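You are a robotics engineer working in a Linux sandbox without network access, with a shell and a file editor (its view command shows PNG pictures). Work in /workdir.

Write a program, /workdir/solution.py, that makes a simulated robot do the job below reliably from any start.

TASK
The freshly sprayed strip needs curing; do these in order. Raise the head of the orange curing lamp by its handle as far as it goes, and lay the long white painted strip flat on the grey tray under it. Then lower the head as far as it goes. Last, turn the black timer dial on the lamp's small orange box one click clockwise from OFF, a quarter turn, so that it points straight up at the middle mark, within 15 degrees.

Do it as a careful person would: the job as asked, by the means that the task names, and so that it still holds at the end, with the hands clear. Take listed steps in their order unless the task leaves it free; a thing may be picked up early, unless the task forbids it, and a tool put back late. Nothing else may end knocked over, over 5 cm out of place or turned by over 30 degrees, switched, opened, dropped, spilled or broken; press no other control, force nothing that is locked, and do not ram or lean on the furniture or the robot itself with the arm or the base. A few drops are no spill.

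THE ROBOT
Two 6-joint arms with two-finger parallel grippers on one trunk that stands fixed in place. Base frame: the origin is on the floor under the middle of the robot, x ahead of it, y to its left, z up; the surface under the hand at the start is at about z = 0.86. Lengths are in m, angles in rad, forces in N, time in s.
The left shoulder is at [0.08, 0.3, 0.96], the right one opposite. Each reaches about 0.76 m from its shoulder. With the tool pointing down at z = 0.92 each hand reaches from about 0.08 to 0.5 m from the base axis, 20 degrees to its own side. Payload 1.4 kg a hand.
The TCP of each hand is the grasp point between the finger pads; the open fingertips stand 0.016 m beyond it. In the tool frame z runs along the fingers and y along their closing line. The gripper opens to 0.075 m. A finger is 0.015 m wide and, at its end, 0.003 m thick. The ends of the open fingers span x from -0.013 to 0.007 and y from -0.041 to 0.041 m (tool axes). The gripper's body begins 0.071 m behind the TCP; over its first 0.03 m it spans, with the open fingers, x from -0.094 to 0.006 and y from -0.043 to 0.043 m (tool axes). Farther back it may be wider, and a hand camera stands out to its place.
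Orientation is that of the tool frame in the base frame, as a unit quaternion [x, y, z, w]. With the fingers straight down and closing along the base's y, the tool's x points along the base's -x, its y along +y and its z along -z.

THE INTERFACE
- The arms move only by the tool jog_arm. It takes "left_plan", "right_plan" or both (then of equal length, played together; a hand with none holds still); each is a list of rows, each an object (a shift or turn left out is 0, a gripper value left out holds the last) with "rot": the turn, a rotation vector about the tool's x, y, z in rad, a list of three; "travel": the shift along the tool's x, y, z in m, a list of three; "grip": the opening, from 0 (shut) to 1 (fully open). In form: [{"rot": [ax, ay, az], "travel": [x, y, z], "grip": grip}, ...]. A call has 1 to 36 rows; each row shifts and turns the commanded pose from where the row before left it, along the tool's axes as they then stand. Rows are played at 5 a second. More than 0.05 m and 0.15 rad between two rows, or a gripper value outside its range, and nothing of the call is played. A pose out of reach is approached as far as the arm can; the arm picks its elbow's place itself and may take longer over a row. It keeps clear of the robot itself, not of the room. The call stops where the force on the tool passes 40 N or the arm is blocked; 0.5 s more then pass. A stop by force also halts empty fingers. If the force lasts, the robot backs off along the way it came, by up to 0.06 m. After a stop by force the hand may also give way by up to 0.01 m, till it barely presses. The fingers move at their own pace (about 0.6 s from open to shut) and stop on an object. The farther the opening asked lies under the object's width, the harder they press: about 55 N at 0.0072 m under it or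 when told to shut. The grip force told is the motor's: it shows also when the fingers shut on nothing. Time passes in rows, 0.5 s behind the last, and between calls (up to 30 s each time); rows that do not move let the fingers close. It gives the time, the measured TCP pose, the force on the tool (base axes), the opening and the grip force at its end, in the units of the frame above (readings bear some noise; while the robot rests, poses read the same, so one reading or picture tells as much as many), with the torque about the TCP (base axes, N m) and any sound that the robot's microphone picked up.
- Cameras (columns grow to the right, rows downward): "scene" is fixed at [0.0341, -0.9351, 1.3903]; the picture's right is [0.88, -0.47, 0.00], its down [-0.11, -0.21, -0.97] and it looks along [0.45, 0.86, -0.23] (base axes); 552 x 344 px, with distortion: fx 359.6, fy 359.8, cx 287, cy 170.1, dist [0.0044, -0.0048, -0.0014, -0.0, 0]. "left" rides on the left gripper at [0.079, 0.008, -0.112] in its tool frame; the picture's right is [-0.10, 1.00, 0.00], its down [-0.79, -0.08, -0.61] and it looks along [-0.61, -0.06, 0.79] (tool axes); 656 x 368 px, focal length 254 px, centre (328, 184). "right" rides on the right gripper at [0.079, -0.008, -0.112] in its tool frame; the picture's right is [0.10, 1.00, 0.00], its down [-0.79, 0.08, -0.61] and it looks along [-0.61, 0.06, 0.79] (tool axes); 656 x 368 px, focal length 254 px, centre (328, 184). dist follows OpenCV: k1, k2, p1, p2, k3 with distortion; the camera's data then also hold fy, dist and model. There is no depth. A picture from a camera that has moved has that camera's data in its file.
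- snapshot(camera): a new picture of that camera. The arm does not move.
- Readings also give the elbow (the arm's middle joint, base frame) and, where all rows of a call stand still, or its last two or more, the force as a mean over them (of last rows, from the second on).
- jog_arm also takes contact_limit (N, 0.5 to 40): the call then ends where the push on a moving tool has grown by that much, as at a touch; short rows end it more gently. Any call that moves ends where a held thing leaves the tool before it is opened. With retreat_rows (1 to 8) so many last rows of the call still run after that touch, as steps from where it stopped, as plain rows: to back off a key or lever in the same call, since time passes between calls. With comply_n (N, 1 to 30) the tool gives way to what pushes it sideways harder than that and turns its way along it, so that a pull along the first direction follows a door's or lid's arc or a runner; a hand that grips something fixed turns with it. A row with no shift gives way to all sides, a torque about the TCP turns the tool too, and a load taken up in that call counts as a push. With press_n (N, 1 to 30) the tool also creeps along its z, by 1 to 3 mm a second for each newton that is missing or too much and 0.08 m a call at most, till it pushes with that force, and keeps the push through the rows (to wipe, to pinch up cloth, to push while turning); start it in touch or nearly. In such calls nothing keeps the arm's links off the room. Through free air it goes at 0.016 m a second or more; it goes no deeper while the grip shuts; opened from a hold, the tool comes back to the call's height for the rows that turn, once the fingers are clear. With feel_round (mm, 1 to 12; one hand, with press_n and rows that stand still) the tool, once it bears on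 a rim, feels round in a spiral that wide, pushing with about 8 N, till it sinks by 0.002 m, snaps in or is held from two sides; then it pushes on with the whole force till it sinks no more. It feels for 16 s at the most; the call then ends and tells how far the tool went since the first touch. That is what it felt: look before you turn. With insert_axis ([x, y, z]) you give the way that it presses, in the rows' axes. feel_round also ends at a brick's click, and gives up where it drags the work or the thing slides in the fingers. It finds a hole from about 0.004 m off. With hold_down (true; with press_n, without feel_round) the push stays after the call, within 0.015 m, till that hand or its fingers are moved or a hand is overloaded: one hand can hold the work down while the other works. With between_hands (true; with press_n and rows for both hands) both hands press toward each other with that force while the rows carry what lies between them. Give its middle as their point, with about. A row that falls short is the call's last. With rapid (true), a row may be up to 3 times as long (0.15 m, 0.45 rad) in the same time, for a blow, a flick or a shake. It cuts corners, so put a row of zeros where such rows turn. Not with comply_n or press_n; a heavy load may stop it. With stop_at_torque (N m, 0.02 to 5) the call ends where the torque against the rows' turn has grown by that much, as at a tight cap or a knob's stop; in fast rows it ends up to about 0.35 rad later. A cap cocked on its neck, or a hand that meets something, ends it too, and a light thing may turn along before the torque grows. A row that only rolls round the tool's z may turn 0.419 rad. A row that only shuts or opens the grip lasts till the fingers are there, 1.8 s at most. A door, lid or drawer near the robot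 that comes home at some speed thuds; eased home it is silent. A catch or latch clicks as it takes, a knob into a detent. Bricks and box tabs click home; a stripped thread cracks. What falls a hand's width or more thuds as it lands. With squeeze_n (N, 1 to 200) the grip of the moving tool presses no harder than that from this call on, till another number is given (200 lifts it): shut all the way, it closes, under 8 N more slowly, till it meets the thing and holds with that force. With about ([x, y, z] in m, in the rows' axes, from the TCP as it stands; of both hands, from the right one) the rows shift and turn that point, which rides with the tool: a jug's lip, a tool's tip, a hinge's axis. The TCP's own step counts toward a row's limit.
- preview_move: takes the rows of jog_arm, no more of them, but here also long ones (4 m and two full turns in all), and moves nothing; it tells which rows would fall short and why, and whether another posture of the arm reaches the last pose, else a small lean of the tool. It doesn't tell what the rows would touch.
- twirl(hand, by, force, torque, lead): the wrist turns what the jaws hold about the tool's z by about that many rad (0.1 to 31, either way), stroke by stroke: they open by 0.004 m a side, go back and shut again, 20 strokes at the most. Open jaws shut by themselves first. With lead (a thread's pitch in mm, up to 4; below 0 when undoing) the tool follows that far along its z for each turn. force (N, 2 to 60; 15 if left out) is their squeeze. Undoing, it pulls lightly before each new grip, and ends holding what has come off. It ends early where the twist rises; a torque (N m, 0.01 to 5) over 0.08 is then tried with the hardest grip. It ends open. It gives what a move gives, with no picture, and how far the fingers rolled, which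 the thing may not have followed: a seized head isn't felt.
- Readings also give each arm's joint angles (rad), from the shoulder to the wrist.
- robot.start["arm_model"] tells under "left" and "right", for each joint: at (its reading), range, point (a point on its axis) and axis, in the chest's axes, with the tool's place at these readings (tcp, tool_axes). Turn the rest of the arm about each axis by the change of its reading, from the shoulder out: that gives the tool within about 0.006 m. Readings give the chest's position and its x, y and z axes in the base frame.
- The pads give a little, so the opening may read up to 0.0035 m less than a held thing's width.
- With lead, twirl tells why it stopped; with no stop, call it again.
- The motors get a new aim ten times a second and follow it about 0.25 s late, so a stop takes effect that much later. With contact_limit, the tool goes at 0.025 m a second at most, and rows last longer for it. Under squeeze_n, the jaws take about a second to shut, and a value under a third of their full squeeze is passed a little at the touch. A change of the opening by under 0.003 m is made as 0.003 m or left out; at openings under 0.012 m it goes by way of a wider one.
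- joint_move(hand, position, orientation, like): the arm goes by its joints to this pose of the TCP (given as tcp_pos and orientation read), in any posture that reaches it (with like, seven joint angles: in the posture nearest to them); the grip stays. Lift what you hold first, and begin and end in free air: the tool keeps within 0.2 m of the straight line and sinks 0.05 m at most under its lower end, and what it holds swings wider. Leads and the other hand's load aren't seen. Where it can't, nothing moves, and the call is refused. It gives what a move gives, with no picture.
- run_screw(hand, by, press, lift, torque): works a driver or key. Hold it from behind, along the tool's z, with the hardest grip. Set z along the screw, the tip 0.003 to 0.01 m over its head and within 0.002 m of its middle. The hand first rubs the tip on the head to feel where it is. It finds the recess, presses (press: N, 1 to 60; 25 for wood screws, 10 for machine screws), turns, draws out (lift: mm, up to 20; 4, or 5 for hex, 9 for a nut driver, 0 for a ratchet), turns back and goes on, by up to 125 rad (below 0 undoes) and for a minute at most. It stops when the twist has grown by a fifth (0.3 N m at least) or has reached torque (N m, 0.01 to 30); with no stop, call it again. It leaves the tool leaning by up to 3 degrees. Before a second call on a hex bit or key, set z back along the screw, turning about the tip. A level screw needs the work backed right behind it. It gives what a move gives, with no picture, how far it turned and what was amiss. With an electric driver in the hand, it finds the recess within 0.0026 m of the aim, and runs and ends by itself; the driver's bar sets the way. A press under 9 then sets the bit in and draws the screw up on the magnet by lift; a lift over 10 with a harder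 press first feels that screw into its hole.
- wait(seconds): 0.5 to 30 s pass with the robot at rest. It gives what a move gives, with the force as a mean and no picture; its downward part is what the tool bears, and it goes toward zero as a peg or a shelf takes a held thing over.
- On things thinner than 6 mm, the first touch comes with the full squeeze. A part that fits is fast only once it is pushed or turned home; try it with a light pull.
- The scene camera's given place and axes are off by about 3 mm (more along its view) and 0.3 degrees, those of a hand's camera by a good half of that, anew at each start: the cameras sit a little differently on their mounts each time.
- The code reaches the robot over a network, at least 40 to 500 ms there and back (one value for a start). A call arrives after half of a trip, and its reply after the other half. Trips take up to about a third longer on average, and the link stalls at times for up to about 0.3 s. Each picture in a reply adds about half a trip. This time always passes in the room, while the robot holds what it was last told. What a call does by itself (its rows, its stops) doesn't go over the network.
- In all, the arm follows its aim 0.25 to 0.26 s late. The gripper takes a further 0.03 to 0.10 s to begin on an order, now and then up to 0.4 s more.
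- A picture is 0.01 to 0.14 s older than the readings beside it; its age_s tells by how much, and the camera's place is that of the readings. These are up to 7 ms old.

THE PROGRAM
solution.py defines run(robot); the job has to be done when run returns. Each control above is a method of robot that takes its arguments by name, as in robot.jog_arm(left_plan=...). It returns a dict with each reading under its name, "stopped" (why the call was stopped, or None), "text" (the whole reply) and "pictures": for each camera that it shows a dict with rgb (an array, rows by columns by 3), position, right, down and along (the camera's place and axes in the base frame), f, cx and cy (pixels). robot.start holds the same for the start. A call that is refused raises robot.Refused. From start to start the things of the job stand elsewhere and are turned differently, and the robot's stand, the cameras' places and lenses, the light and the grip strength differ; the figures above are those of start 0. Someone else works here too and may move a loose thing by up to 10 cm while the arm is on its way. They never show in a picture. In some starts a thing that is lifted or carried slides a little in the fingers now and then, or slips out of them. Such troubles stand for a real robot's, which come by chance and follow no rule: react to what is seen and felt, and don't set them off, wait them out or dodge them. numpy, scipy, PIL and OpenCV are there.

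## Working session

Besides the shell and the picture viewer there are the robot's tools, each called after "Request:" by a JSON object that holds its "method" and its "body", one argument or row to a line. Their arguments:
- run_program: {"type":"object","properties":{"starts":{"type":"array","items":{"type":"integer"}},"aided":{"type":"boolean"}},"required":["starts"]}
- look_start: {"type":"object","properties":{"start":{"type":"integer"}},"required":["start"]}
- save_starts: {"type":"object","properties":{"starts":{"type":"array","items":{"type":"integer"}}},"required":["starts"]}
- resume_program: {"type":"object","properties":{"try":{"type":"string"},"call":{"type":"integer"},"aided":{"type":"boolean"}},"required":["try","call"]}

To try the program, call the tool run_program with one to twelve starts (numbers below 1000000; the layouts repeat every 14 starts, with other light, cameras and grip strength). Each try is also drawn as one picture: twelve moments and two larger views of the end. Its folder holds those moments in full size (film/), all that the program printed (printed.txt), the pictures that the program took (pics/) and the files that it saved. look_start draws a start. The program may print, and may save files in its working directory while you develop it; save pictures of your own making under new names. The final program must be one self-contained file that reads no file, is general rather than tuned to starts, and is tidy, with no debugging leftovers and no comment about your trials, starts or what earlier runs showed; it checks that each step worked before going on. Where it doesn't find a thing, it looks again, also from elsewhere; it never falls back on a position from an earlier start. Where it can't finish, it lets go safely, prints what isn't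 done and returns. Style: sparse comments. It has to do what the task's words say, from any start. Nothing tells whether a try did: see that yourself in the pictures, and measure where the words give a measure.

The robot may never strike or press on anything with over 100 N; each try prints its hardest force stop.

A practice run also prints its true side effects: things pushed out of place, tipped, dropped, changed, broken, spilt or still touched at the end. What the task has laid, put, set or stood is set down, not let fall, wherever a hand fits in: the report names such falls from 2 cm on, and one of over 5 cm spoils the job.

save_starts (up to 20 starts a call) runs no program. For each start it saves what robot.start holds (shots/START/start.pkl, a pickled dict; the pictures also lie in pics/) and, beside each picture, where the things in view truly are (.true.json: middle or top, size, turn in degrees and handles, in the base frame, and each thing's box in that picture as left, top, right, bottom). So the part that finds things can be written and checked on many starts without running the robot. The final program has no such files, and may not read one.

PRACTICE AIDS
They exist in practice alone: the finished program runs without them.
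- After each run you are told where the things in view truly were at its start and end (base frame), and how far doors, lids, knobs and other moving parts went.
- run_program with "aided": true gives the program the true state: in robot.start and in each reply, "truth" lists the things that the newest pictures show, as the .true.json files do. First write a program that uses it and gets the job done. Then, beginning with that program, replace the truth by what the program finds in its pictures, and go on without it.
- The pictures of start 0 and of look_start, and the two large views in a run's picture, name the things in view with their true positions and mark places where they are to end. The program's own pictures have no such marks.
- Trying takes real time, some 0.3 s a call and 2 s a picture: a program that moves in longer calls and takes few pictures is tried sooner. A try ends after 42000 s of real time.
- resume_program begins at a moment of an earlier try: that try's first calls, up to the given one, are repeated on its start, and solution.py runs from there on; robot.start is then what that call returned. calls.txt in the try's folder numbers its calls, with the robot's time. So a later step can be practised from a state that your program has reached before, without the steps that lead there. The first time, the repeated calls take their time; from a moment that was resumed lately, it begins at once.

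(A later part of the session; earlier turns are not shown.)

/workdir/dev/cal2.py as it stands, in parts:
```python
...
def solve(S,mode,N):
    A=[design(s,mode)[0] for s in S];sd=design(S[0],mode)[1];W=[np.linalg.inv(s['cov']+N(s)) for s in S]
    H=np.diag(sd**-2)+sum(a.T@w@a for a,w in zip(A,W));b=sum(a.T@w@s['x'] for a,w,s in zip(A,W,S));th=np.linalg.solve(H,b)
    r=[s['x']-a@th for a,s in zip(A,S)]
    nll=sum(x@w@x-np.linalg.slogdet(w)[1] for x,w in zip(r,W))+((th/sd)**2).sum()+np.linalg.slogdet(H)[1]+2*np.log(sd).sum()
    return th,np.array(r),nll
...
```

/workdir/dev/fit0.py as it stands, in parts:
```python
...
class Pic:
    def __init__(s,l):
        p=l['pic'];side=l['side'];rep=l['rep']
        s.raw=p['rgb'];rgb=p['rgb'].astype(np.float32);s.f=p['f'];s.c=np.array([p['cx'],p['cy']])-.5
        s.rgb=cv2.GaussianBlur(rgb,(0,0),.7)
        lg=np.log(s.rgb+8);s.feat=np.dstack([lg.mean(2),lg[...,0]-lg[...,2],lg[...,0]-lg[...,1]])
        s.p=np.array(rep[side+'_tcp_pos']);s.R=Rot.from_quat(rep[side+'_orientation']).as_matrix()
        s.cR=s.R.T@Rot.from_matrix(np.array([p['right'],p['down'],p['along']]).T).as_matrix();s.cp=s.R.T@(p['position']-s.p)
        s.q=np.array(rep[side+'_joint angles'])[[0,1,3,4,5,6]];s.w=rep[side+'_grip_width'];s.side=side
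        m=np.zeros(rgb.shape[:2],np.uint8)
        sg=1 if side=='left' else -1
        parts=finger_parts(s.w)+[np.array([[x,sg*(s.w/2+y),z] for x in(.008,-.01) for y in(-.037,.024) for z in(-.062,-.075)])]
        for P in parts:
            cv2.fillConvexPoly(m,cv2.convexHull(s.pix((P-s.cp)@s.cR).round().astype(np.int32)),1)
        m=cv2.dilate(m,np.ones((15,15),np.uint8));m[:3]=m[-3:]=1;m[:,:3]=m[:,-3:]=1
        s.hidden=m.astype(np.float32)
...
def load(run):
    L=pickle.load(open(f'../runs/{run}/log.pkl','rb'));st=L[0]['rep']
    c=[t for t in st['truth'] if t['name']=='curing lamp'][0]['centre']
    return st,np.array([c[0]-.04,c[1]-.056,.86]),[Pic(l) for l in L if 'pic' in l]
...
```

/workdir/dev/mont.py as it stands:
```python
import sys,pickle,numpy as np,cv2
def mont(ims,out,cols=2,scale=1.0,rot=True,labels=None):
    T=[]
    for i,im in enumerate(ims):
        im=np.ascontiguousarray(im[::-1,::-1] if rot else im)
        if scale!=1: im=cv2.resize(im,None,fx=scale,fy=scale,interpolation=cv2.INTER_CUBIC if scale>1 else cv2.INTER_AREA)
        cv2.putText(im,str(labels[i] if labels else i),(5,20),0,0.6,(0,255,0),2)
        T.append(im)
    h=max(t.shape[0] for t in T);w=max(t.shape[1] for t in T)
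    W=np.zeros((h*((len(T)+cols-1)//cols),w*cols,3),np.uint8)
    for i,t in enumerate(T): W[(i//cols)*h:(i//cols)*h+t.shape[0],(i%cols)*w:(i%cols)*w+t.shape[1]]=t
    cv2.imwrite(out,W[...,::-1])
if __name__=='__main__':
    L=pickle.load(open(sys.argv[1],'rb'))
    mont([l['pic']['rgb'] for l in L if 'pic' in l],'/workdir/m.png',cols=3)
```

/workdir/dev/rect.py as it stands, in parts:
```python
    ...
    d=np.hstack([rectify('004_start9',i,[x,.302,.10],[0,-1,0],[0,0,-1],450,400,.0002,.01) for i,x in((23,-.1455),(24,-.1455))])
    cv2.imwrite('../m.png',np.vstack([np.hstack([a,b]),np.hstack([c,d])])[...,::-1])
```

View /workdir/m.png

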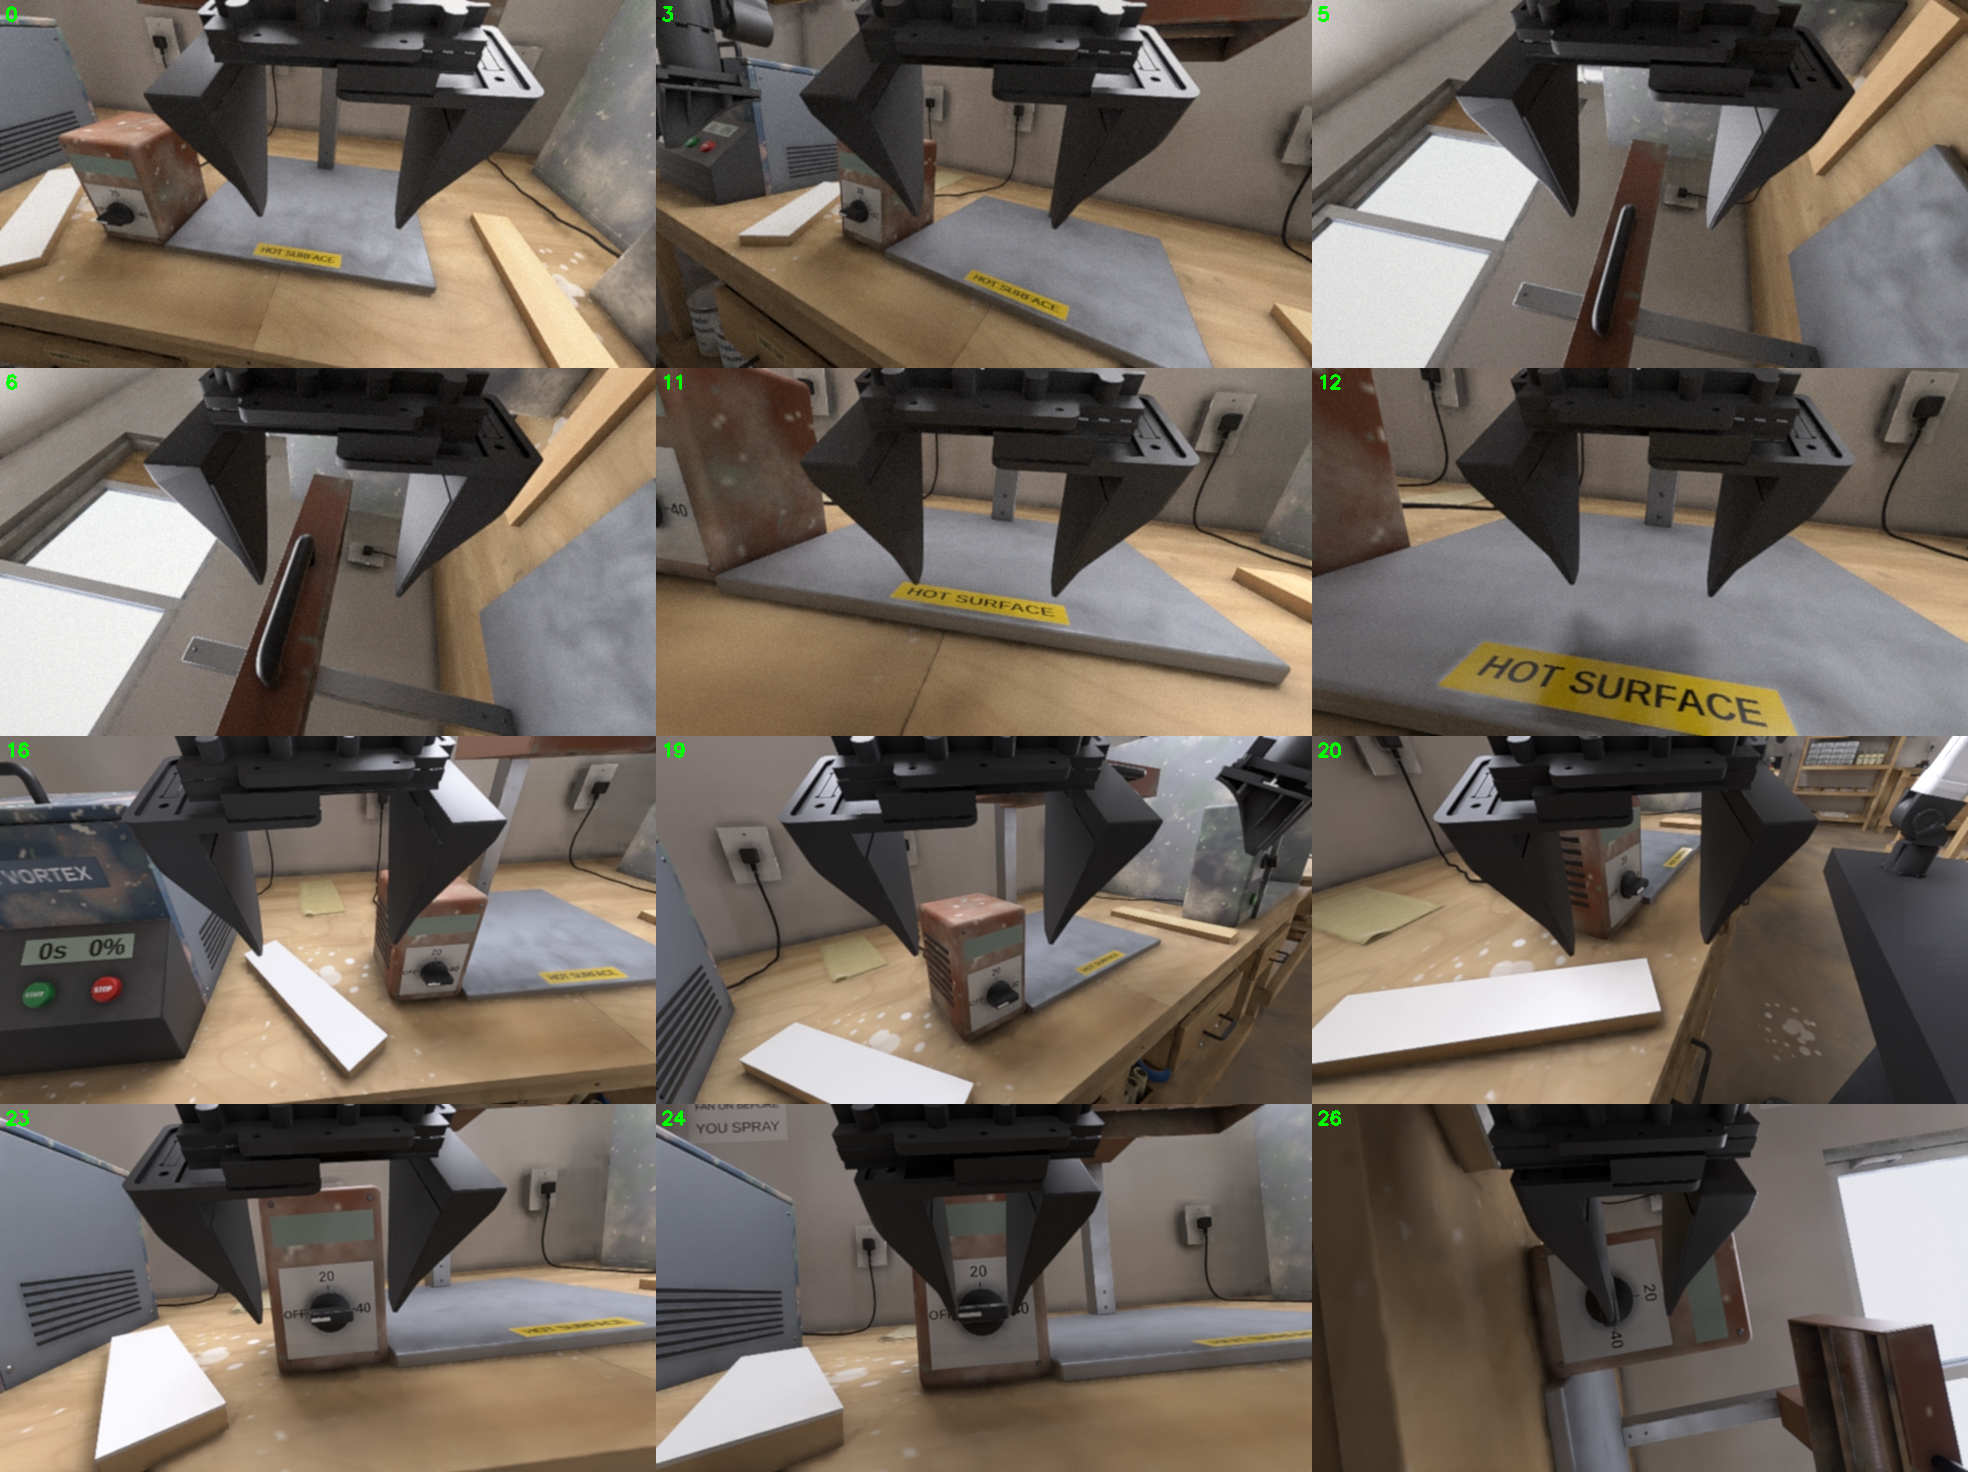

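```bash
mkdir -p /workdir/dev/src; cd /workdir/dev/src
cat > a_base.py <<'E'
"""Cure the sprayed strip: lamp head up, strip onto the tray, head down, timer on.

All is planned in the lamp's frame: origin on the bench under the middle of the lamp head,
x toward the column, z up. Edges seen by the hand cameras feed one Kalman filter, which holds
where the things are and how far each arm's readings are off.
"""
import cv2
import numpy as np
from numpy.linalg import inv, norm
from scipy.spatial.transform import Rotation

# The lamp's parts as boxes in its own frame; HEAD and HANDLE as they stand when fully raised.
TRAY = np.array([[-.1292, -.1988, 0], [.2072, .1988, .0145]])
LABEL = np.array([[-.1222, -.0651, .015], [-.0973, .0651, .015]])
COLUMN = np.array([[.165, -.0188, .015], [.2045, .0188, .533]])
HEAD = np.array([[-.078, -.1795, .370], [.0812, .1795, .4187]])
HANDLE = np.array([[-.122, -.06, .388], [-.078, .06, .402]])
TIMER = np.array([[-.12, .202, 0], [0, .312, .172]])
PANEL = np.array([[-.12, .214, .017], [-.12, .3, .103]])
DISPLAY = np.array([[-.12, .2118, .122], [-.12, .3022, .1482]])
DIAL = np.array([[-.147, .239, .042], [-.12, .275, .078]])
HEAD_TRAVEL = .1
CURED_AREA = np.array([.08, .17])

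# The strip about its middle, and the mixer from the corner of its foot that faces the lamp.
STRIP = np.array([[-.14, -.033, -.0095], [.14, .033, .0095]])
CONSOLE = np.array([[0, 0, 0], [.04, .3, .115]])
CONSOLE_SLOPE = np.array([[.04, 0, 0], [.08, .3, .165]])
MIXER = np.array([[.075, 0, 0], [.36, .3, .33]])
BENCH = np.array([[0, -2, -.8], [1, 2, 0]])

UPPER_ARM, FOREARM, WRIST_LINK = .264, .252, .074
WRIST = np.array([-.0444, 0, -.1665])
OPENING = .075
UP = np.array([0., 0, 1])
RANDOM = np.random.default_rng(0)


class Unfinished(Exception):
    pass


def vec(*parts):
    return np.stack(np.broadcast_arrays(*parts), -1).astype(float)


def dot(a, b):
    return (a * b).sum(-1)


def unit(v):
    return v / np.maximum(norm(v, axis=-1, keepdims=True), 1e-12)


def frame(place=(0, 0, 0), rotvec=(0, 0, 0)):
    place, rotvec = np.broadcast_arrays(np.asarray(place, float), np.asarray(rotvec, float))
    pose = np.tile(np.eye(4), place.shape[:-1] + (1, 1))
    turns = Rotation.from_rotvec(rotvec.reshape(-1, 3).copy()).as_matrix()
    pose[..., :3, :3] = turns.reshape(*place.shape, 3)
    pose[..., :3, 3] = place
    return pose


def rotvec_of(pose):
    turns = Rotation.from_matrix(pose[..., :3, :3].reshape(-1, 3, 3))
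    return turns.as_rotvec().reshape(pose.shape[:-2] + (3,))


def place_of(pose):
    return pose[..., :3, 3]


def apply(pose, points):
    return points @ np.swapaxes(pose[..., :3, :3], -1, -2) + pose[..., None, :3, 3]


def tool(place, yaw=0, tilt=0, roll=0):
    """Fingers down, leaned toward the heading `yaw` by `tilt`, rolled about them (degrees)."""
    return (frame(place, np.radians(vec(0, 0, yaw)))
            @ frame(rotvec=np.radians(vec(0, 180 - np.asarray(tilt), 0)))
            @ frame(rotvec=np.radians(vec(0, 0, roll))))


def between(a, b, shares):
    a, b, shares = a[..., None, :, :], b[..., None, :, :], np.asarray(shares)[:, None]
    poses = a @ frame(rotvec=shares * rotvec_of(inv(a) @ b))
    poses[..., :3, 3] = place_of(a) + shares * (place_of(b) - place_of(a))
    return poses


def corners(box):
    return np.array([[x, y, z] for x in box[:, 0] for y in box[:, 1] for z in box[:, 2]])


def distance(points, box):
    beyond = np.maximum(box[0] - points, points - box[1])
    x, y, z = beyond[..., 0], beyond[..., 1], beyond[..., 2]
    outside = np.sqrt(np.maximum(x, 0) ** 2 + np.maximum(y, 0) ** 2 + np.maximum(z, 0) ** 2)
    return outside + np.minimum(np.maximum(np.maximum(x, y), z), 0)


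def minimise(cost, guess, spread, rounds=12, count=150):
    """Cross-entropy search; `cost` takes a batch of candidates."""
    best = mean = np.array(guess, float)
    spread = np.array(spread, float)
    for _ in range(rounds):
        tries = np.vstack([best, mean, mean + spread * RANDOM.normal(size=(count, len(mean)))])
        elite = tries[np.argsort(cost(tries))[:count // 8]]
        best, mean, spread = elite[0], elite.mean(0), .35 * spread + .65 * elite.std(0)
    return best


class Belief:
    """Named groups of unknowns with one joint Gaussian over them all."""

    def __init__(self):
        self.x, self.cov, self.slots = np.zeros(0), np.zeros((0, 0)), {}

    def __getitem__(self, name):
        return self.x[self.slots[name]]

    def reset(self, name, mean, sigma):
        if name not in self.slots:
            self.slots[name] = slice(len(self.x), len(self.x) + len(sigma))
            self.x, self.cov = np.pad(self.x, (0, len(sigma))), np.pad(self.cov, (0, len(sigma)))
        slot = self.slots[name]
        self.x[slot] = mean
        self.cov[slot] = self.cov[:, slot] = 0
        self.loosen(name, sigma)

    def loosen(self, name, sigma):
        self.cov[self.slots[name], self.slots[name]] += np.diag(np.square(sigma))

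    def sigma(self, name):
        return np.sqrt(np.diag(self.cov)[self.slots[name]])

    def pose(self, name, x=None):
        """The lamp in the base frame; anything else in the lamp's frame."""
        v = (self.x if x is None else x)[..., self.slots[name]]
        if name == "head":
            return frame(v * -UP)
        if name == "bench":
            return frame(v * [1, 0, 0])
        if name == "mixer":
            return frame(vec(v[..., 0], v[..., 1], 0))
        pose = frame(v[..., :3], v[..., 3:4] * UP)
        return pose @ frame(rotvec=vec(v[..., 4], v[..., 5], 0)) if name == "strip" else pose

    def solids(self):
        head, mixer, bench = (place_of(self.pose(name)) for name in ("head", "mixer", "bench"))
        return dict(bench=BENCH + bench, tray=TRAY, column=COLUMN, timer=TIMER, dial=DIAL,
                    head=HEAD + head, handle=HANDLE + head, console=CONSOLE + mixer,
                    slope=CONSOLE_SLOPE + mixer, mixer=MIXER + mixer)


E
cat > b_vision.py <<'E'
def line(a, b, outward, contrast, step=.006):
    """Points along an edge, each with its tangent, its outward side and the contrast to expect
    from outside to inside, as weights on brightness, warmth and redness."""
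    a, b = np.array(a, float), np.array(b, float)
    length, tangent = norm(b - a), unit(b - a)
    spots = np.linspace(.003, length - .003, int(np.clip(length / step, 4, 30)))
    return np.array([[a + s * tangent, tangent, outward, contrast] for s in spots])


def border(box, contrast):
    """The four edges of a flat box, or of a box's top."""
    i, j = (1, 2) if box[0, 0] == box[1, 0] else (0, 1)
    edges = []
    for across, along in ((i, j), (j, i)):
        for end in (0, 1):
            a, b = box[1].copy(), box[1].copy()
            a[across] = b[across] = box[end, across]
            a[along] = box[0, along]
            edges.append(line(a, b, np.eye(3)[across] * (2 * end - 1), contrast))
    return edges


def outline(box, eye, contrast):
    facing = [eye < box[0], eye > box[1]]
    edges = []
    for along, i, j in ((0, 1, 2), (1, 0, 2), (2, 0, 1)):
        for end_i, end_j in np.ndindex(2, 2):
            a, outward = box[0].copy(), np.zeros(3)
            a[i], a[j] = box[end_i, i], box[end_j, j]
            outward[i], outward[j] = 2 * end_i - 1, 2 * end_j - 1
            b = a.copy()
            b[along] = box[1, along]
            if facing[end_i][i] != facing[end_j][j] and b[2] > LABEL[1, 2]:
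                edges.append(line(a, b, outward, contrast, .012))
    return edges


def edges_of(part, eye):
    if part == "lamp":
        edges = border(LABEL, (0, 2, 0)) + border(TRAY, (.1, -4, 0))
        if eye[0] < TIMER[0, 0] - .03:
            edges += border(PANEL, (1, -2, -4)) + border(DISPLAY, (0, 0, -5))
        return edges + outline(COLUMN, eye, (0, -6, 0))
    if part == "head":
        return outline(HEAD, eye, (-.5, 0, 4))
    if part == "strip":
        return border(STRIP, (2, -1.5, 0))
    if part == "mixer":
        return [line((0, 0, 0), (.3, 0, 0), (0, -1, 0), (0, -3, 0)),
                line((0, 0, 0), (0, .2, 0), (-1, 0, 0), (0, -3, 0))]
    if part == "bench":
        return [line((0, y, 0), (0, y + .3, 0), (-1, 0, 0), (2, 0, 0)) for y in (-.2, .1, .4)]
    fingers = [((-.01364, .0375, .006), (-.03369, .0375, -.025), (0, -1, 0)),
               ((.008, .03903, .012), (.008, .04341, -.012), (0, 1, 0)),
               ((.008, .04703, -.022), (.008, .05621, -.044), (0, 1, 0))]
    return [line(*np.multiply(edge, (1, side, 1)), (-1, 0, 0), .003)
            for edge in fingers for side in (1, -1)]


def finger_hulls(opening):
    tip = [[.008, 0, .017], [-.008, 0, .017], [.008, .003, .017]]
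    waist = [[.009, .006, -.018], [-.03, 0, -.018], [.008, 0, -.018]]
    root = [[.009, .024, -.052]] + [[x, y, -.07] for x in (.008, -.07) for y in (0, .024)]
    return [(np.array(hull) + [0, opening / 2, 0]) * [1, side, 1]
            for hull in (tip + waist, waist + root) for side in (1, -1)]


def sample(image, pixels):
    grid = np.clip(pixels, -9, 9999).reshape(-1, pixels.shape[-2], 2).astype(np.float32)
    values = cv2.remap(image, grid, None, cv2.INTER_LINEAR, borderMode=cv2.BORDER_REPLICATE)
    return values.reshape(*pixels.shape[:-1], -1)


class Picture:
    """A hand camera's picture; fitting a part to it updates the belief."""

    def __init__(self, arm, shot):
        self.arm, self.belief, self.reading = arm, arm.belief, arm.reading()
        self.focal, self.centre = shot["f"], np.array([shot["cx"], shot["cy"]]) - .5
        axes = np.transpose([shot["right"], shot["down"], shot["along"]])
        self.mount = inv(self.reading) @ frame(shot["position"], rotvec_of(axes))
        self.rgb = cv2.GaussianBlur(np.asarray(shot["rgb"], np.float32), (0, 0), .7)
        red, green, blue = np.log(self.rgb + 8).transpose(2, 0, 1)
        self.features = np.dstack([(red + green + blue) / 3, red - blue, red - green])
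        self.hidden = self.gripper_mask(arm.opening())
        self.belief.reset("play", 0, np.array([2.4, .8, .5, .5, 1, 1, .3, .3, .3]) / 1000)

    def gripper_mask(self, opening):
        body = corners(np.array([[-.094, -.044, -.101], [.008, .044, -.07]]))
        rail = corners(np.array([[-.01, -.037, -.075], [.008, .024, -.062]])) + [0, opening / 2, 0]
        mask = np.zeros(self.rgb.shape[:2], np.uint8)
        for hull in finger_hulls(opening) + [body, rail * [1, self.arm.sign, 1]]:
            pixels = self.pixels(apply(inv(self.mount), hull)).round().astype(np.int32)
            cv2.fillConvexPoly(mask, cv2.convexHull(pixels), 1)
        mask = cv2.dilate(mask, np.ones((15, 15), np.uint8))
        mask[:3] = mask[-3:] = mask[:, :3] = mask[:, -3:] = 1
        return mask.astype(np.float32)

    def pixels(self, points):
        return points[..., :2] / np.maximum(points[..., 2:], 1e-3) * self.focal + self.centre

    def camera(self, part="lamp", x=None):
        """The camera's pose in the frame of a part."""
        x = self.belief.x if x is None else x
        error = x[..., self.belief.slots[self.arm.side + " camera"]]
        camera = frame(error[..., :3]) @ self.mount @ frame(rotvec=error[..., 3:])
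        if part == "fingers":
            return camera
        camera = self.arm.actual(self.reading, x) @ camera
        return camera if part == "lamp" else inv(self.belief.pose(part, x)) @ camera

    def project(self, points, part="lamp", x=None):
        return self.pixels(apply(inv(self.camera(part, x)), points))

    def visible(self, points, part="lamp", x=None):
        if part == "fingers":
            return np.ones(len(points), bool)
        seen = apply(inv(self.camera(part, x)), points)
        clear = (seen[:, 2] > .03) & (sample(self.hidden, self.pixels(seen)[:, None]).ravel() < .5)
        solids = self.belief.solids()
        screens = [("lamp", solids[name]) for name in ("timer", "dial", "column")]
        screens += [("head", HEAD), ("head", HANDLE)]
        if part != "strip" and self.belief.sigma("strip")[0] < .05:
            screens.append(("strip", STRIP))
        for owner, box in screens:
            camera = self.camera(owner, x)
            rays = seen @ camera[:3, :3].T + 1e-12
            limits = (box + [[.001], [-.001]] - place_of(camera))[:, None] / rays
            enter, leave = limits.min(0).max(1), limits.max(0).min(1)
            clear &= (enter > leave) | (enter < 0) | (enter > 1 - .004 / norm(rays, axis=1))
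        return clear

    def expected(self, part, x):
        """Visible edge points of a part, their normals in the picture, contrasts, and how many
        of them share each one's edge."""
        edges = edges_of(part, place_of(self.camera(part, x)))
        owner = np.repeat(np.arange(len(edges)), [len(edge) for edge in edges])
        edges = np.concatenate(edges)
        keep = self.visible(edges[:, 0], part, x)
        points, tangent, outward, contrast = edges[keep].transpose(1, 0, 2)
        pixels = self.project(points, part, x)
        normal = unit(self.project(points + 1e-4 * tangent, part, x) - pixels)[:, ::-1] * [1, -1]
        away = self.project(points + 1e-4 * outward, part, x) - pixels
        normal *= np.sign(dot(away, normal))[:, None]
        return points, normal, contrast, np.bincount(owner[keep], minlength=1)[owner[keep]]

    def linearise(self, points, normal, part, x):
        pixels = self.project(points, part, np.vstack([x, x + 1e-5 * np.eye(len(x))]))
        return pixels[0], dot(pixels[1:] - pixels[0], normal).T / 1e-5

    def search(self, part, limit):
        """Annealed random search for the state under which the part's edges show best."""
        prior = x = self.belief.x
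        points, normal, _, _ = self.expected(part, x)
        if len(points) < 10:
            return x
        root = np.linalg.cholesky(self.belief.cov)
        slopes = self.linearise(points, normal, part, x)[1] @ root / np.sqrt(len(points))
        _, spread, ways = np.linalg.svd(slopes, full_matrices=False)
        spread, ways = np.maximum(spread[:6], 1e-6), ways[:6] @ root.T
        ways *= np.minimum(1.3, limit / spread)[:, None]
        tries = RANDOM.normal(size=(1200, 6))
        for reach in (7, 7, 6, 5, 4, 4, 3, 3, 2, 2):
            if reach > min(spread[0], limit) + 1:
                continue
            points, normal, contrast, peers = self.expected(part, x)
            if len(points) < 10:
                break
            smooth = cv2.GaussianBlur(self.features, (0, 0), reach / 2.5)
            pixels = self.project(points, part, prior + tries @ ways)
            step = sample(smooth, pixels - reach * normal) - sample(smooth, pixels + reach * normal)
            shown = np.tanh(np.maximum(dot(step, contrast), 0))
            shown *= 1 - sample(self.hidden, pixels)[..., 0]
            score = np.average(shown, 1, peers ** -.5) - .004 * dot(tries, tries)
            elite = tries[np.argsort(-score)[:40]]
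            x = prior + elite[0] @ ways
            scatter = .35 * np.cov(elite.T) + 1e-4 * np.eye(6)
            jitter = RANDOM.multivariate_normal(np.zeros(6), scatter, 600)
            tries = np.vstack([elite[0], elite[RANDOM.integers(0, 40, 600)] + jitter])
        return x

    def match(self, pixels, normal, contrast, reach):
        """How far along its normal each edge point really lies, and the contrast there."""
        offsets = np.arange(-reach - 3, reach + 3.1, .5)
        scan = pixels[:, None] + offsets[:, None] * normal[:, None]
        scans = np.array([scan + side * normal[:, None, ::-1] * [1, -1] for side in (-1.5, 0, 1.5)])
        profile = dot(sample(self.features, scans).mean(0), contrast[:, None])
        colour = sample(self.rgb, scans).mean(0)
        step = profile[:, 3:-9] - profile[:, 9:-3]
        rows = np.arange(len(pixels))
        at = np.argmax(step * (1 - .3 * (offsets[6:-6] / reach) ** 2), 1) + 6
        strength = step[rows, at - 6]
        change = colour[rows, at + 5] - colour[rows, at - 5]
        slope = np.gradient(dot(colour, change[:, None]), axis=1)
        at += np.argmax(slope[rows[:, None], at[:, None] + np.arange(-3, 4)], 1) - 3
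        a, b, c = (slope[rows, at + k] for k in (-1, 0, 1))
        peak = np.clip(.5 * (a - c) / np.minimum(a - 2 * b + c, -1e-6), -1, 1)
        return offsets[at] + .5 * peak, strength

    def fit(self, part, limit=40, least=.65):
        """Fit a part, searching about `limit` pixels around; keep the fit only if it is good."""
        prior, information = self.belief.x, inv(self.belief.cov)
        x = self.search(part, limit)
        for reach in (5, 4, 3, 2, 2):
            points, normal, contrast, peers = self.expected(part, x)
            if len(points) < 15:
                return False
            pixels, slopes = self.linearise(points, normal, part, x)
            offset, strength = self.match(pixels, normal, contrast, reach)
            change = np.zeros(len(x))
            for _ in range(5):
                miss = offset - slopes @ change
                weight = (strength > .25) / (.09 + .03 * peers) / (1 + (4 * miss / reach) ** 2) ** 2
                total = information + slopes.T @ (slopes * weight[:, None])
                pull = slopes.T @ (weight * offset) - information @ (x - prior)
                change = np.linalg.solve(total, pull)
            x = x + change
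        agree = (strength > .25) & (np.abs(miss) < 1)
        surprise = (x - prior) @ information @ (x - prior)
        if agree.mean() < least or surprise > 60:
            return False
        cov = inv(total)
        self.belief.x, self.belief.cov = x, (cov + cov.T) / 2
        return True

    def find_lamp(self, bench_height):
        """Start from the yellow warning label on the tray's front edge."""
        _, warmth, redness = self.features.transpose(2, 0, 1)
        yellow = ((warmth - 2 * redness > .75) & (self.hidden < .5)).astype(np.uint8)
        yellow = cv2.morphologyEx(yellow, cv2.MORPH_CLOSE, np.ones((5, 5), np.uint8))
        blobs = cv2.findContours(yellow, cv2.RETR_EXTERNAL, cv2.CHAIN_APPROX_NONE)[0]
        camera = self.reading @ self.mount
        for blob in sorted(blobs, key=cv2.contourArea, reverse=True)[:6]:
            rays = vec(*((blob[:, 0] - self.centre) / self.focal).T, 1) @ camera[:3, :3].T
            spots = place_of(camera) + rays * (bench_height + .015 - camera[2, 3]) / rays[:, 2:]
            middle, size, angle = cv2.minAreaRect(spots[:, :2].astype(np.float32))
            if not (.08 < max(size) < .2 and .012 < min(size) < .06):
                continue
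            yaw = np.radians((angle + 90 * (size[0] > size[1]) + 90) % 180 - 90)
            origin = frame((*middle, bench_height), yaw * UP) @ frame((-LABEL[:, 0].mean(), 0, 0))
            self.belief.reset("lamp", (*place_of(origin), yaw), (.1, .1, .01, .3))
            if self.fit("lamp", 12):
                return True
        return False

    def strip_candidate(self, floor):
        """The best match of the strip's outline in a view from above, if it lay at this height."""
        cell, reach = .003, 140
        centre = self.camera() @ [0, 0, .2, 1]
        steps = np.arange(-reach, reach + 1) * cell
        ground = vec(centre[0] + steps, centre[1] + steps[:, None], floor + 2 * STRIP[1, 2])
        flat = ground.reshape(-1, 3)
        seen = np.concatenate([self.visible(chunk) for chunk in np.array_split(flat, 4)])
        white = sample(self.features, self.project(ground)) @ [2, -1.5, 0]
        on_tray = distance(ground * [1, 1, 0], TRAY) <= 0
        allowed = on_tray if floor else ~on_tray & (ground[..., 0] > self.belief["bench"] - .02)
        layers = np.dstack([white, seen.reshape(white.shape), allowed]).astype(np.float32)
        half_length, half_width = np.round(STRIP[1, :2] / cell).astype(int)
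        best = (-np.inf, None)
        for angle in range(-90, 90, 3):
            turn = cv2.getRotationMatrix2D((reach, reach), angle, 1)
            white, seen, allowed = cv2.split(cv2.warpAffine(layers, turn, layers.shape[:2]))
            sides = []
            for axis, half, span in ((0, half_width, (2 * half_length, 1)),
                                     (1, half_length, (1, 2 * half_width))):
                for way in (1, -1):
                    step = np.roll(white, 2 * way, axis) - np.roll(white, -2 * way, axis)
                    known = np.roll(seen, 2, axis) * np.roll(seen, -2, axis)
                    edge = cv2.blur(known * (np.clip(step / .6, 0, 1) - .4), span)
                    sides.append(np.roll(edge, -way * half, axis))
            score = 1.5 * np.minimum(*sides[:2]) + .25 * sum(sides) - (allowed < .5)
            row, column = np.unravel_index(score.argmax(), score.shape)
            if score[row, column] > best[0]:
                spot = centre[:2] + cell * (cv2.invertAffineTransform(turn) @ [column, row, 1] - reach)
                best = (score[row, column], (*spot, floor + STRIP[1, 2], np.radians(angle), 0, 0))
        return best

    def find_strip(self):
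        before = self.belief.x.copy(), self.belief.cov.copy()
        candidates = [self.strip_candidate(floor) for floor in (0, TRAY[1, 2])]
        for score, pose in sorted(candidates, reverse=True):
            self.belief.reset("strip", pose, (.04, .04, .0005, .2, .005, .003))
            if score > .3 and self.fit("strip", 4, .75):
                return True
        self.belief.x, self.belief.cov = before
        return False


E
cat > c_arm.py <<'E'
def hand_shape(opening, sign):
    """Balls (centre, radius) that cover the hand behind its fingertips, in the tool frame."""
    finger = [[.004, .001, -.005], [-.017, -.002, -.005], [.004, .007, -.028], [-.033, .002, -.028],
              [.004, .013, -.04], [.004, .02, -.052], [-.025, .02, -.055], [-.055, .02, -.06],
              [.004, .02, -.07], [-.03, .02, -.07], [-.066, .02, -.07]]
    balls = [[x, side * (y + opening / 2), z, .004] for x, y, z in finger for side in (1, -1)]
    balls += [[x, y, -.086, .018] for x in (-.01, -.044, -.078) for y in (-.028, 0, .028)]
    balls += [[-.044, 0, -.125, .042], [.086, sign * .008, -.121, .03], [.035, 0, -.12, .02]]
    return np.array(balls)


class Arm:
    """One arm. Poses are true poses in the lamp's frame unless they are called readings."""

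    def __init__(self, robot, side, belief):
        self.robot, self.side, self.belief, self.reply = robot, side, belief, robot.start
        self.sign = 1 if side == "left" else -1
        points = apply(frame(robot.start["chest position"]),
                       np.array(robot.start["arm_model"][side]["point"]))
        self.base = vec(points[0, 0], points[0, 1], points[1, 2])
        self.aim = self.reading()
        points, axes, _ = self.posture(self.aim)
        self.lever = np.cross(axes, place_of(self.aim) - points)
        belief.reset(side + " joints", np.radians([0, .25, .3, .4, 0, 0]),
                     np.radians([.9, 1.1, 1.1, 3, 1.8, 3.5]))
        belief.reset(side + " shift", 0, [.003] * 3)
        belief.reset(side + " camera", 0, [.0015] * 3 + [.003] * 3)

    def reading(self):
        turn = Rotation.from_quat(self.reply[self.side + "_orientation"])
        return frame(self.reply[self.side + "_tcp_pos"], turn.as_rotvec())

    def opening(self):
        return self.reply[self.side + "_grip_width"]

    def force(self):
        return np.array(self.reply[self.side + "_contact_force"])

    def posture(self, pose):
        """Points and axes of the six joints, and about how far the pose is within reach."""
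        x, y, z = (pose[..., :3, i] for i in range(3))
        wrist = pose[..., :3, :3] @ WRIST + place_of(pose)
        out = unit((wrist - self.base) * [1, 1, 0])
        side = np.cross(UP, out)
        link = unit(z - dot(z, side)[..., None] * side)
        shoulder, knuckle = self.base + .02 * out, wrist - WRIST_LINK * link
        span, way = norm(knuckle - shoulder, axis=-1, keepdims=True), unit(knuckle - shoulder)
        along = (UPPER_ARM ** 2 - FOREARM ** 2 + span ** 2) / (2 * span)
        height = np.sqrt(np.maximum(UPPER_ARM ** 2 - along ** 2, 0))
        elbow = shoulder + along * way + height * np.cross(way, side)
        swivel, forearm = np.cross(link, side), unit(knuckle - elbow)
        bend = np.arctan2(dot(np.cross(forearm, link), side), dot(forearm, link))
        roll = np.arctan2(dot(y, swivel), -dot(x, swivel))
        slack = np.min([.51 - span[..., 0], span[..., 0] - .12, .15 * (1.78 - bend),
                        .15 * (bend + 1.29), .15 * (2.05 - np.abs(roll)),
                        .15 * (.95 - np.abs(dot(z, side))), dot(wrist - self.base, out) - .05], 0)
        points = np.stack(np.broadcast_arrays(self.base, shoulder, elbow, knuckle, wrist, wrist), -2)
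        return points, np.stack(np.broadcast_arrays(UP, side, side, side, swivel, z), -2), slack

    def skewed(self, pose, offsets):
        points, axes, _ = self.posture(pose)
        for i in reversed(range(6)):
            point = points[..., i, :]
            turn = frame(point, axes[..., i, :] * offsets[..., i, None])
            turn[..., :3, 3] -= dot(turn[..., :3, :3], point[..., None, :])
            pose = turn @ pose
        return pose

    def actual(self, reading, x):
        joints, shift, play = (x[..., self.belief.slots[name]]
                               for name in (self.side + " joints", self.side + " shift", "play"))
        moved = frame(shift + play[..., 6:] - joints @ self.lever)
        return inv(self.belief.pose("lamp", x)) @ moved @ self.skewed(reading, joints + play[..., :6])

    def unshifted(self):
        joints, shift = self.belief[self.side + " joints"], self.belief[self.side + " shift"]
        return frame(joints @ self.lever - shift) @ self.belief.pose("lamp")

    def reading_for(self, pose):
        return self.skewed(self.unshifted() @ pose, -self.belief[self.side + " joints"])

    def pose(self):
        return inv(self.unshifted()) @ self.skewed(self.reading(), self.belief[self.side + " joints"])

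    def slack(self, poses):
        return np.minimum(self.posture(self.reading_for(poses))[2],
                          self.posture(self.unshifted() @ poses)[2])

    def clearance(self, poses, opening=OPENING, ignore=()):
        """How far the hand behind its tips, the wrist and the forearm stay from all solids."""
        hand = hand_shape(opening, self.sign)
        points, axes, _ = self.posture(self.unshifted() @ poses)
        elbow, knuckle, wrist = (points[..., i, :] for i in (2, 3, 4))
        arm = [wrist, wrist + .06 * axes[..., 4, :]]
        arm += [knuckle + share * (elbow - knuckle) for share in (0, .2, .4, .6, .8, 1)]
        arm = apply(inv(self.unshifted()), np.stack(arm, -2))
        centres = np.concatenate([apply(poses, hand[:, :3]), arm], -2).astype(np.float32)
        radii = np.r_[hand[:, 3], [.04] * 8].astype(np.float32)
        return np.min([(distance(centres, box.astype(np.float32)) - radii).min(-1)
                       for name, box in self.belief.solids().items() if name not in ignore], 0)

    def play(self, rows, **options):
        for first in range(0, len(rows), 36):
            self.reply = self.robot.jog_arm(**{self.side + "_plan": rows[first:first + 36]}, **options)
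            if self.reply["stopped"]:
                self.aim = self.reading()
                return False
        return True

    def steer(self, readings, step=.035, turn=.12, **options):
        """Lead the commanded pose through these readings. False if the arm was stopped."""
        rows = []
        for goal in readings:
            change = inv(self.aim) @ goal
            count = int(max(norm(place_of(change)) / step, norm(rotvec_of(change)) / turn)) + 1
            for pose in between(self.aim, goal, np.arange(1, count + 1) / count):
                change, self.aim = inv(self.aim) @ pose, pose
                rows.append({"travel": place_of(change).tolist(), "rot": rotvec_of(change).tolist()})
        self.aim = frame(place_of(self.aim), rotvec_of(self.aim))
        return self.play(rows + [{}], **options)

    def move(self, poses, **options):
        return self.steer(self.reading_for(np.reshape(poses, (-1, 4, 4))), **options)

    def grip(self, opening, **options):
        return self.play([{"grip": opening / OPENING}, {}, {}], **options)

    def look(self):
        return Picture(self, self.robot.snapshot(camera=self.side)["pictures"][self.side])


E
cd ..; cat > replay.py <<'E'
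import pickle,sys,time,numpy as np,cv2
exec(''.join(open(f'/workdir/dev/src/{n}.py').read() for n in('a_base','b_vision','c_arm')).replace("        surprise = (x - prior) @ information @ (x - prior)\n","        surprise = (x - prior) @ information @ (x - prior)\n        self.__dict__.setdefault('dbg',[]).append((part,pixels,agree,surprise))\n"))
np.set_printoptions(precision=2,suppress=True,linewidth=170)
from mont import mont
def newbelief():
    b=Belief()
    b.reset('lamp',0,(1,1,1,1));b.reset('head',.05,[.035]);b.reset('strip',0,[1]*6);b.reset('mixer',(-.15,.57),[.04,.04]);b.reset('bench',-.23,[.03]);b.reset('play',0,[.001]*9)
    return b
def draw(pic):
    im=np.clip(pic.rgb,0,255).astype(np.uint8).copy()
    for part,px,ag,_ in getattr(pic,'dbg',[]):
        for u,g in zip(px,ag): cv2.circle(im,tuple((u*16).round().astype(int)),20,(0,255,0) if g else (255,0,255),-1,cv2.LINE_AA,4)
    return im
class Rb: pass
if __name__=='__main__':
  for run in sys.argv[1:]:
    L=pickle.load(open(f'../runs/{run}/log.pkl','rb'));rb=Rb();rb.start=L[0]['rep'];b=newbelief()
    A={s:Arm(rb,s,b) for s in('left','right')};T={t['name']:t for t in rb.start['truth']};c=T['curing lamp']['centre'];O=np.array([c[0]-.04,c[1]-.056,.86])
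    print(run,O,np.array(T['sprayed toe strip']['centre'])-O,T['sprayed toe strip']['yaw']);ims=[]
    for i,l in enumerate([l for l in L if 'pic' in l]):
        t0=time.time();a=A[l['side']];a.reply=l['rep'];pic=Picture(a,l['pic']);r=''
        if i in(0,16): r+='F' if pic.fit('fingers') else 'f'
        r+='L' if (pic.find_lamp(.86) if i==0 else pic.fit('lamp')) else 'l'
        if 4<=i<=9: r+='H' if pic.fit('head') else 'h'
        if i in(0,16,19,20): r+='B' if pic.fit('bench') else 'b'
        if i in(16,): r+='M' if pic.fit('mixer') else 'm'
        if i in(16,19,20,21,22,23): r+='S' if pic.find_strip() else 's'
        ims.append(draw(pic))
        print(i,r,' '.join('%s %.2f/%d/%.0f'%(d[0],d[2].mean(),len(d[2]),d[3]) for d in getattr(pic,'dbg',[])),'| %.1fs'%(time.time()-t0),(b['lamp'][:3]-O)*1000,b['head']*1000,b['bench']*1000,b['mixer']*1000,(b['strip'][:3]*1000,np.degrees(b['strip'][3]).round(1)) if 'S' in r else '')
    for s in A: print(s,np.degrees(b[s+' joints']),b[s+' shift']*1000,b[s+' camera']*1000)
    mont([ims[i] for i in(0,3,4,5,6,11,16,19,20,21,22,23) if i<len(ims)],'../m.png',cols=3)
E
python3 replay.py 004_start9
```

```text
004_start9 [ 0.59 -0.17  0.86] [-0.09  0.44  0.01] 35.0
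0 FLB fingers 0.93/54/6 lamp 0.96/224/1 bench 1.00/40/0 | 1.6s [ 7.08 -8.69  0.94] [50.] [-239.57] [-150.  570.] 
1 L lamp 0.97/230/0 | 0.2s [ 7.04 -8.47  0.89] [50.] [-239.58] [-150.  570.] 
2 L lamp 0.99/231/0 | 0.2s [ 7.09 -8.47  0.86] [50.] [-239.58] [-150.  570.] 
3 L lamp 0.97/219/2 | 0.5s [ 1.82  3.94 -0.6 ] [50.] [-239.59] [-150.  570.] 
4 LH lamp 0.94/140/6 head 0.95/61/2 | 0.7s [1.37 6.31 0.74] [54.57] [-239.59] [-150.  570.] 
5 LH lamp 0.83/99/8 head 1.00/58/5 | 0.4s [ 1.22  4.26 -0.56] [54.56] [-239.59] [-150.  570.] 
6 LH lamp 0.76/95/10 head 0.92/53/3 | 0.4s [ 0.72  3.24 -0.57] [54.4] [-239.59] [-150.  570.] 
7 LH lamp 0.70/46/0 head 0.95/77/5 | 0.3s [ 0.85  3.05 -0.45] [54.44] [-239.58] [-150.  570.] 
8 LH lamp 0.85/130/16 head 0.81/42/0 | 0.3s [ 0.36  2.41 -0.45] [54.32] [-239.58] [-150.  570.] 
9 LH lamp 0.81/113/7 head 0.97/37/1 | 0.3s [ 0.42  2.03 -0.18] [54.26] [-239.57] [-150.  570.] 
10 L lamp 0.96/252/1 | 0.2s [ 0.34  2.26 -0.35] [54.22] [-239.58] [-150.  570.] 
11 L lamp 0.95/157/2 | 0.3s [ 0.28  2.32 -0.2 ] [54.21] [-239.58] [-150.  570.] 
12 L lamp 0.89/103/3 | 0.2s [ 0.11  2.28 -0.13] [54.19] [-239.58] [-150.  570.] 
13 L lamp 0.95/85/8 | 0.2s [-0.    2.04  0.26] [54.19] [-239.56] [-150.  570.] 
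14 l lamp 0.21/24/0 | 0.2s [-0.    2.04  0.26] [54.19] [-239.56] [-150.  570.] 
15 L lamp 0.93/82/16 | 0.1s [-0.11  2.51  0.39] [54.15] [-239.56] [-150.  570.] 
16 fLBMs fingers 0.13/54/4 lamp 0.98/186/2 bench 1.00/42/1 mixer 0.98/54/1 strip 0.58/65/0 | 2.9s [2.84 0.82 0.74] [54.18] [-239.54] [-177.91  591.34] 
17 L lamp 0.94/225/1 | 0.2s [2.82 0.9  0.78] [54.18] [-239.52] [-177.82  591.23] 
18 L lamp 0.93/224/1 | 0.2s [2.76 0.93 0.78] [54.18] [-239.5] [-177.79  591.1 ] 
19 LBS lamp 0.91/210/7 bench 1.00/47/0 strip 0.95/60/1 | 2.2s [2.   0.94 0.26] [54.18] [-239.43] [-177.73  590.97] (array([-89.36, 443.33,   9.81]), np.float64(35.4))
20 LBS lamp 0.90/119/0 bench 1.00/16/1 strip 0.87/70/2 | 2.0s [2.06 0.91 0.14] [54.18] [-239.38] [-177.69  590.91] (array([-90.45, 443.99,   9.91]), np.float64(35.1))
21 Ls lamp 0.77/52/2 strip 0.68/28/0 | 2.0s [1.9  0.71 0.27] [54.18] [-239.39] [-177.71  590.9 ] 
22 Ls lamp 0.98/87/3 | 1.5s [2.13 0.77 0.39] [54.18] [-239.37] [-177.71  590.87] 
23 Ls lamp 0.93/190/12 strip 0.71/82/1 | 2.1s [2.34 0.13 1.04] [54.19] [-239.37] [-177.71  590.87] 
24 L lamp 0.74/151/3 | 0.3s [2.24 0.17 0.94] [54.19] [-239.37] [-177.72  590.82] 
25 l lamp 0.58/120/6 | 0.4s [2.24 0.17 0.94] [54.19] [-239.37] [-177.72  590.82] 
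26 l lamp 0.52/110/10 | 0.4s [2.24 0.17 0.94] [54.19] [-239.37] [-177.72  590.82] 
left [ 0.91 -0.36  0.45  1.36 -0.21 -0.02] [-0.45 -0.24 -0.51] [ 1.61  0.17 -1.33 -0.34 -4.42 -3.52]
right [-0.51  0.16 -0.22  3.14  0.84 -3.41] [0.47 0.23 0.42] [-2.14  2.04  1.32 -4.49 -2.86  1.05]
```

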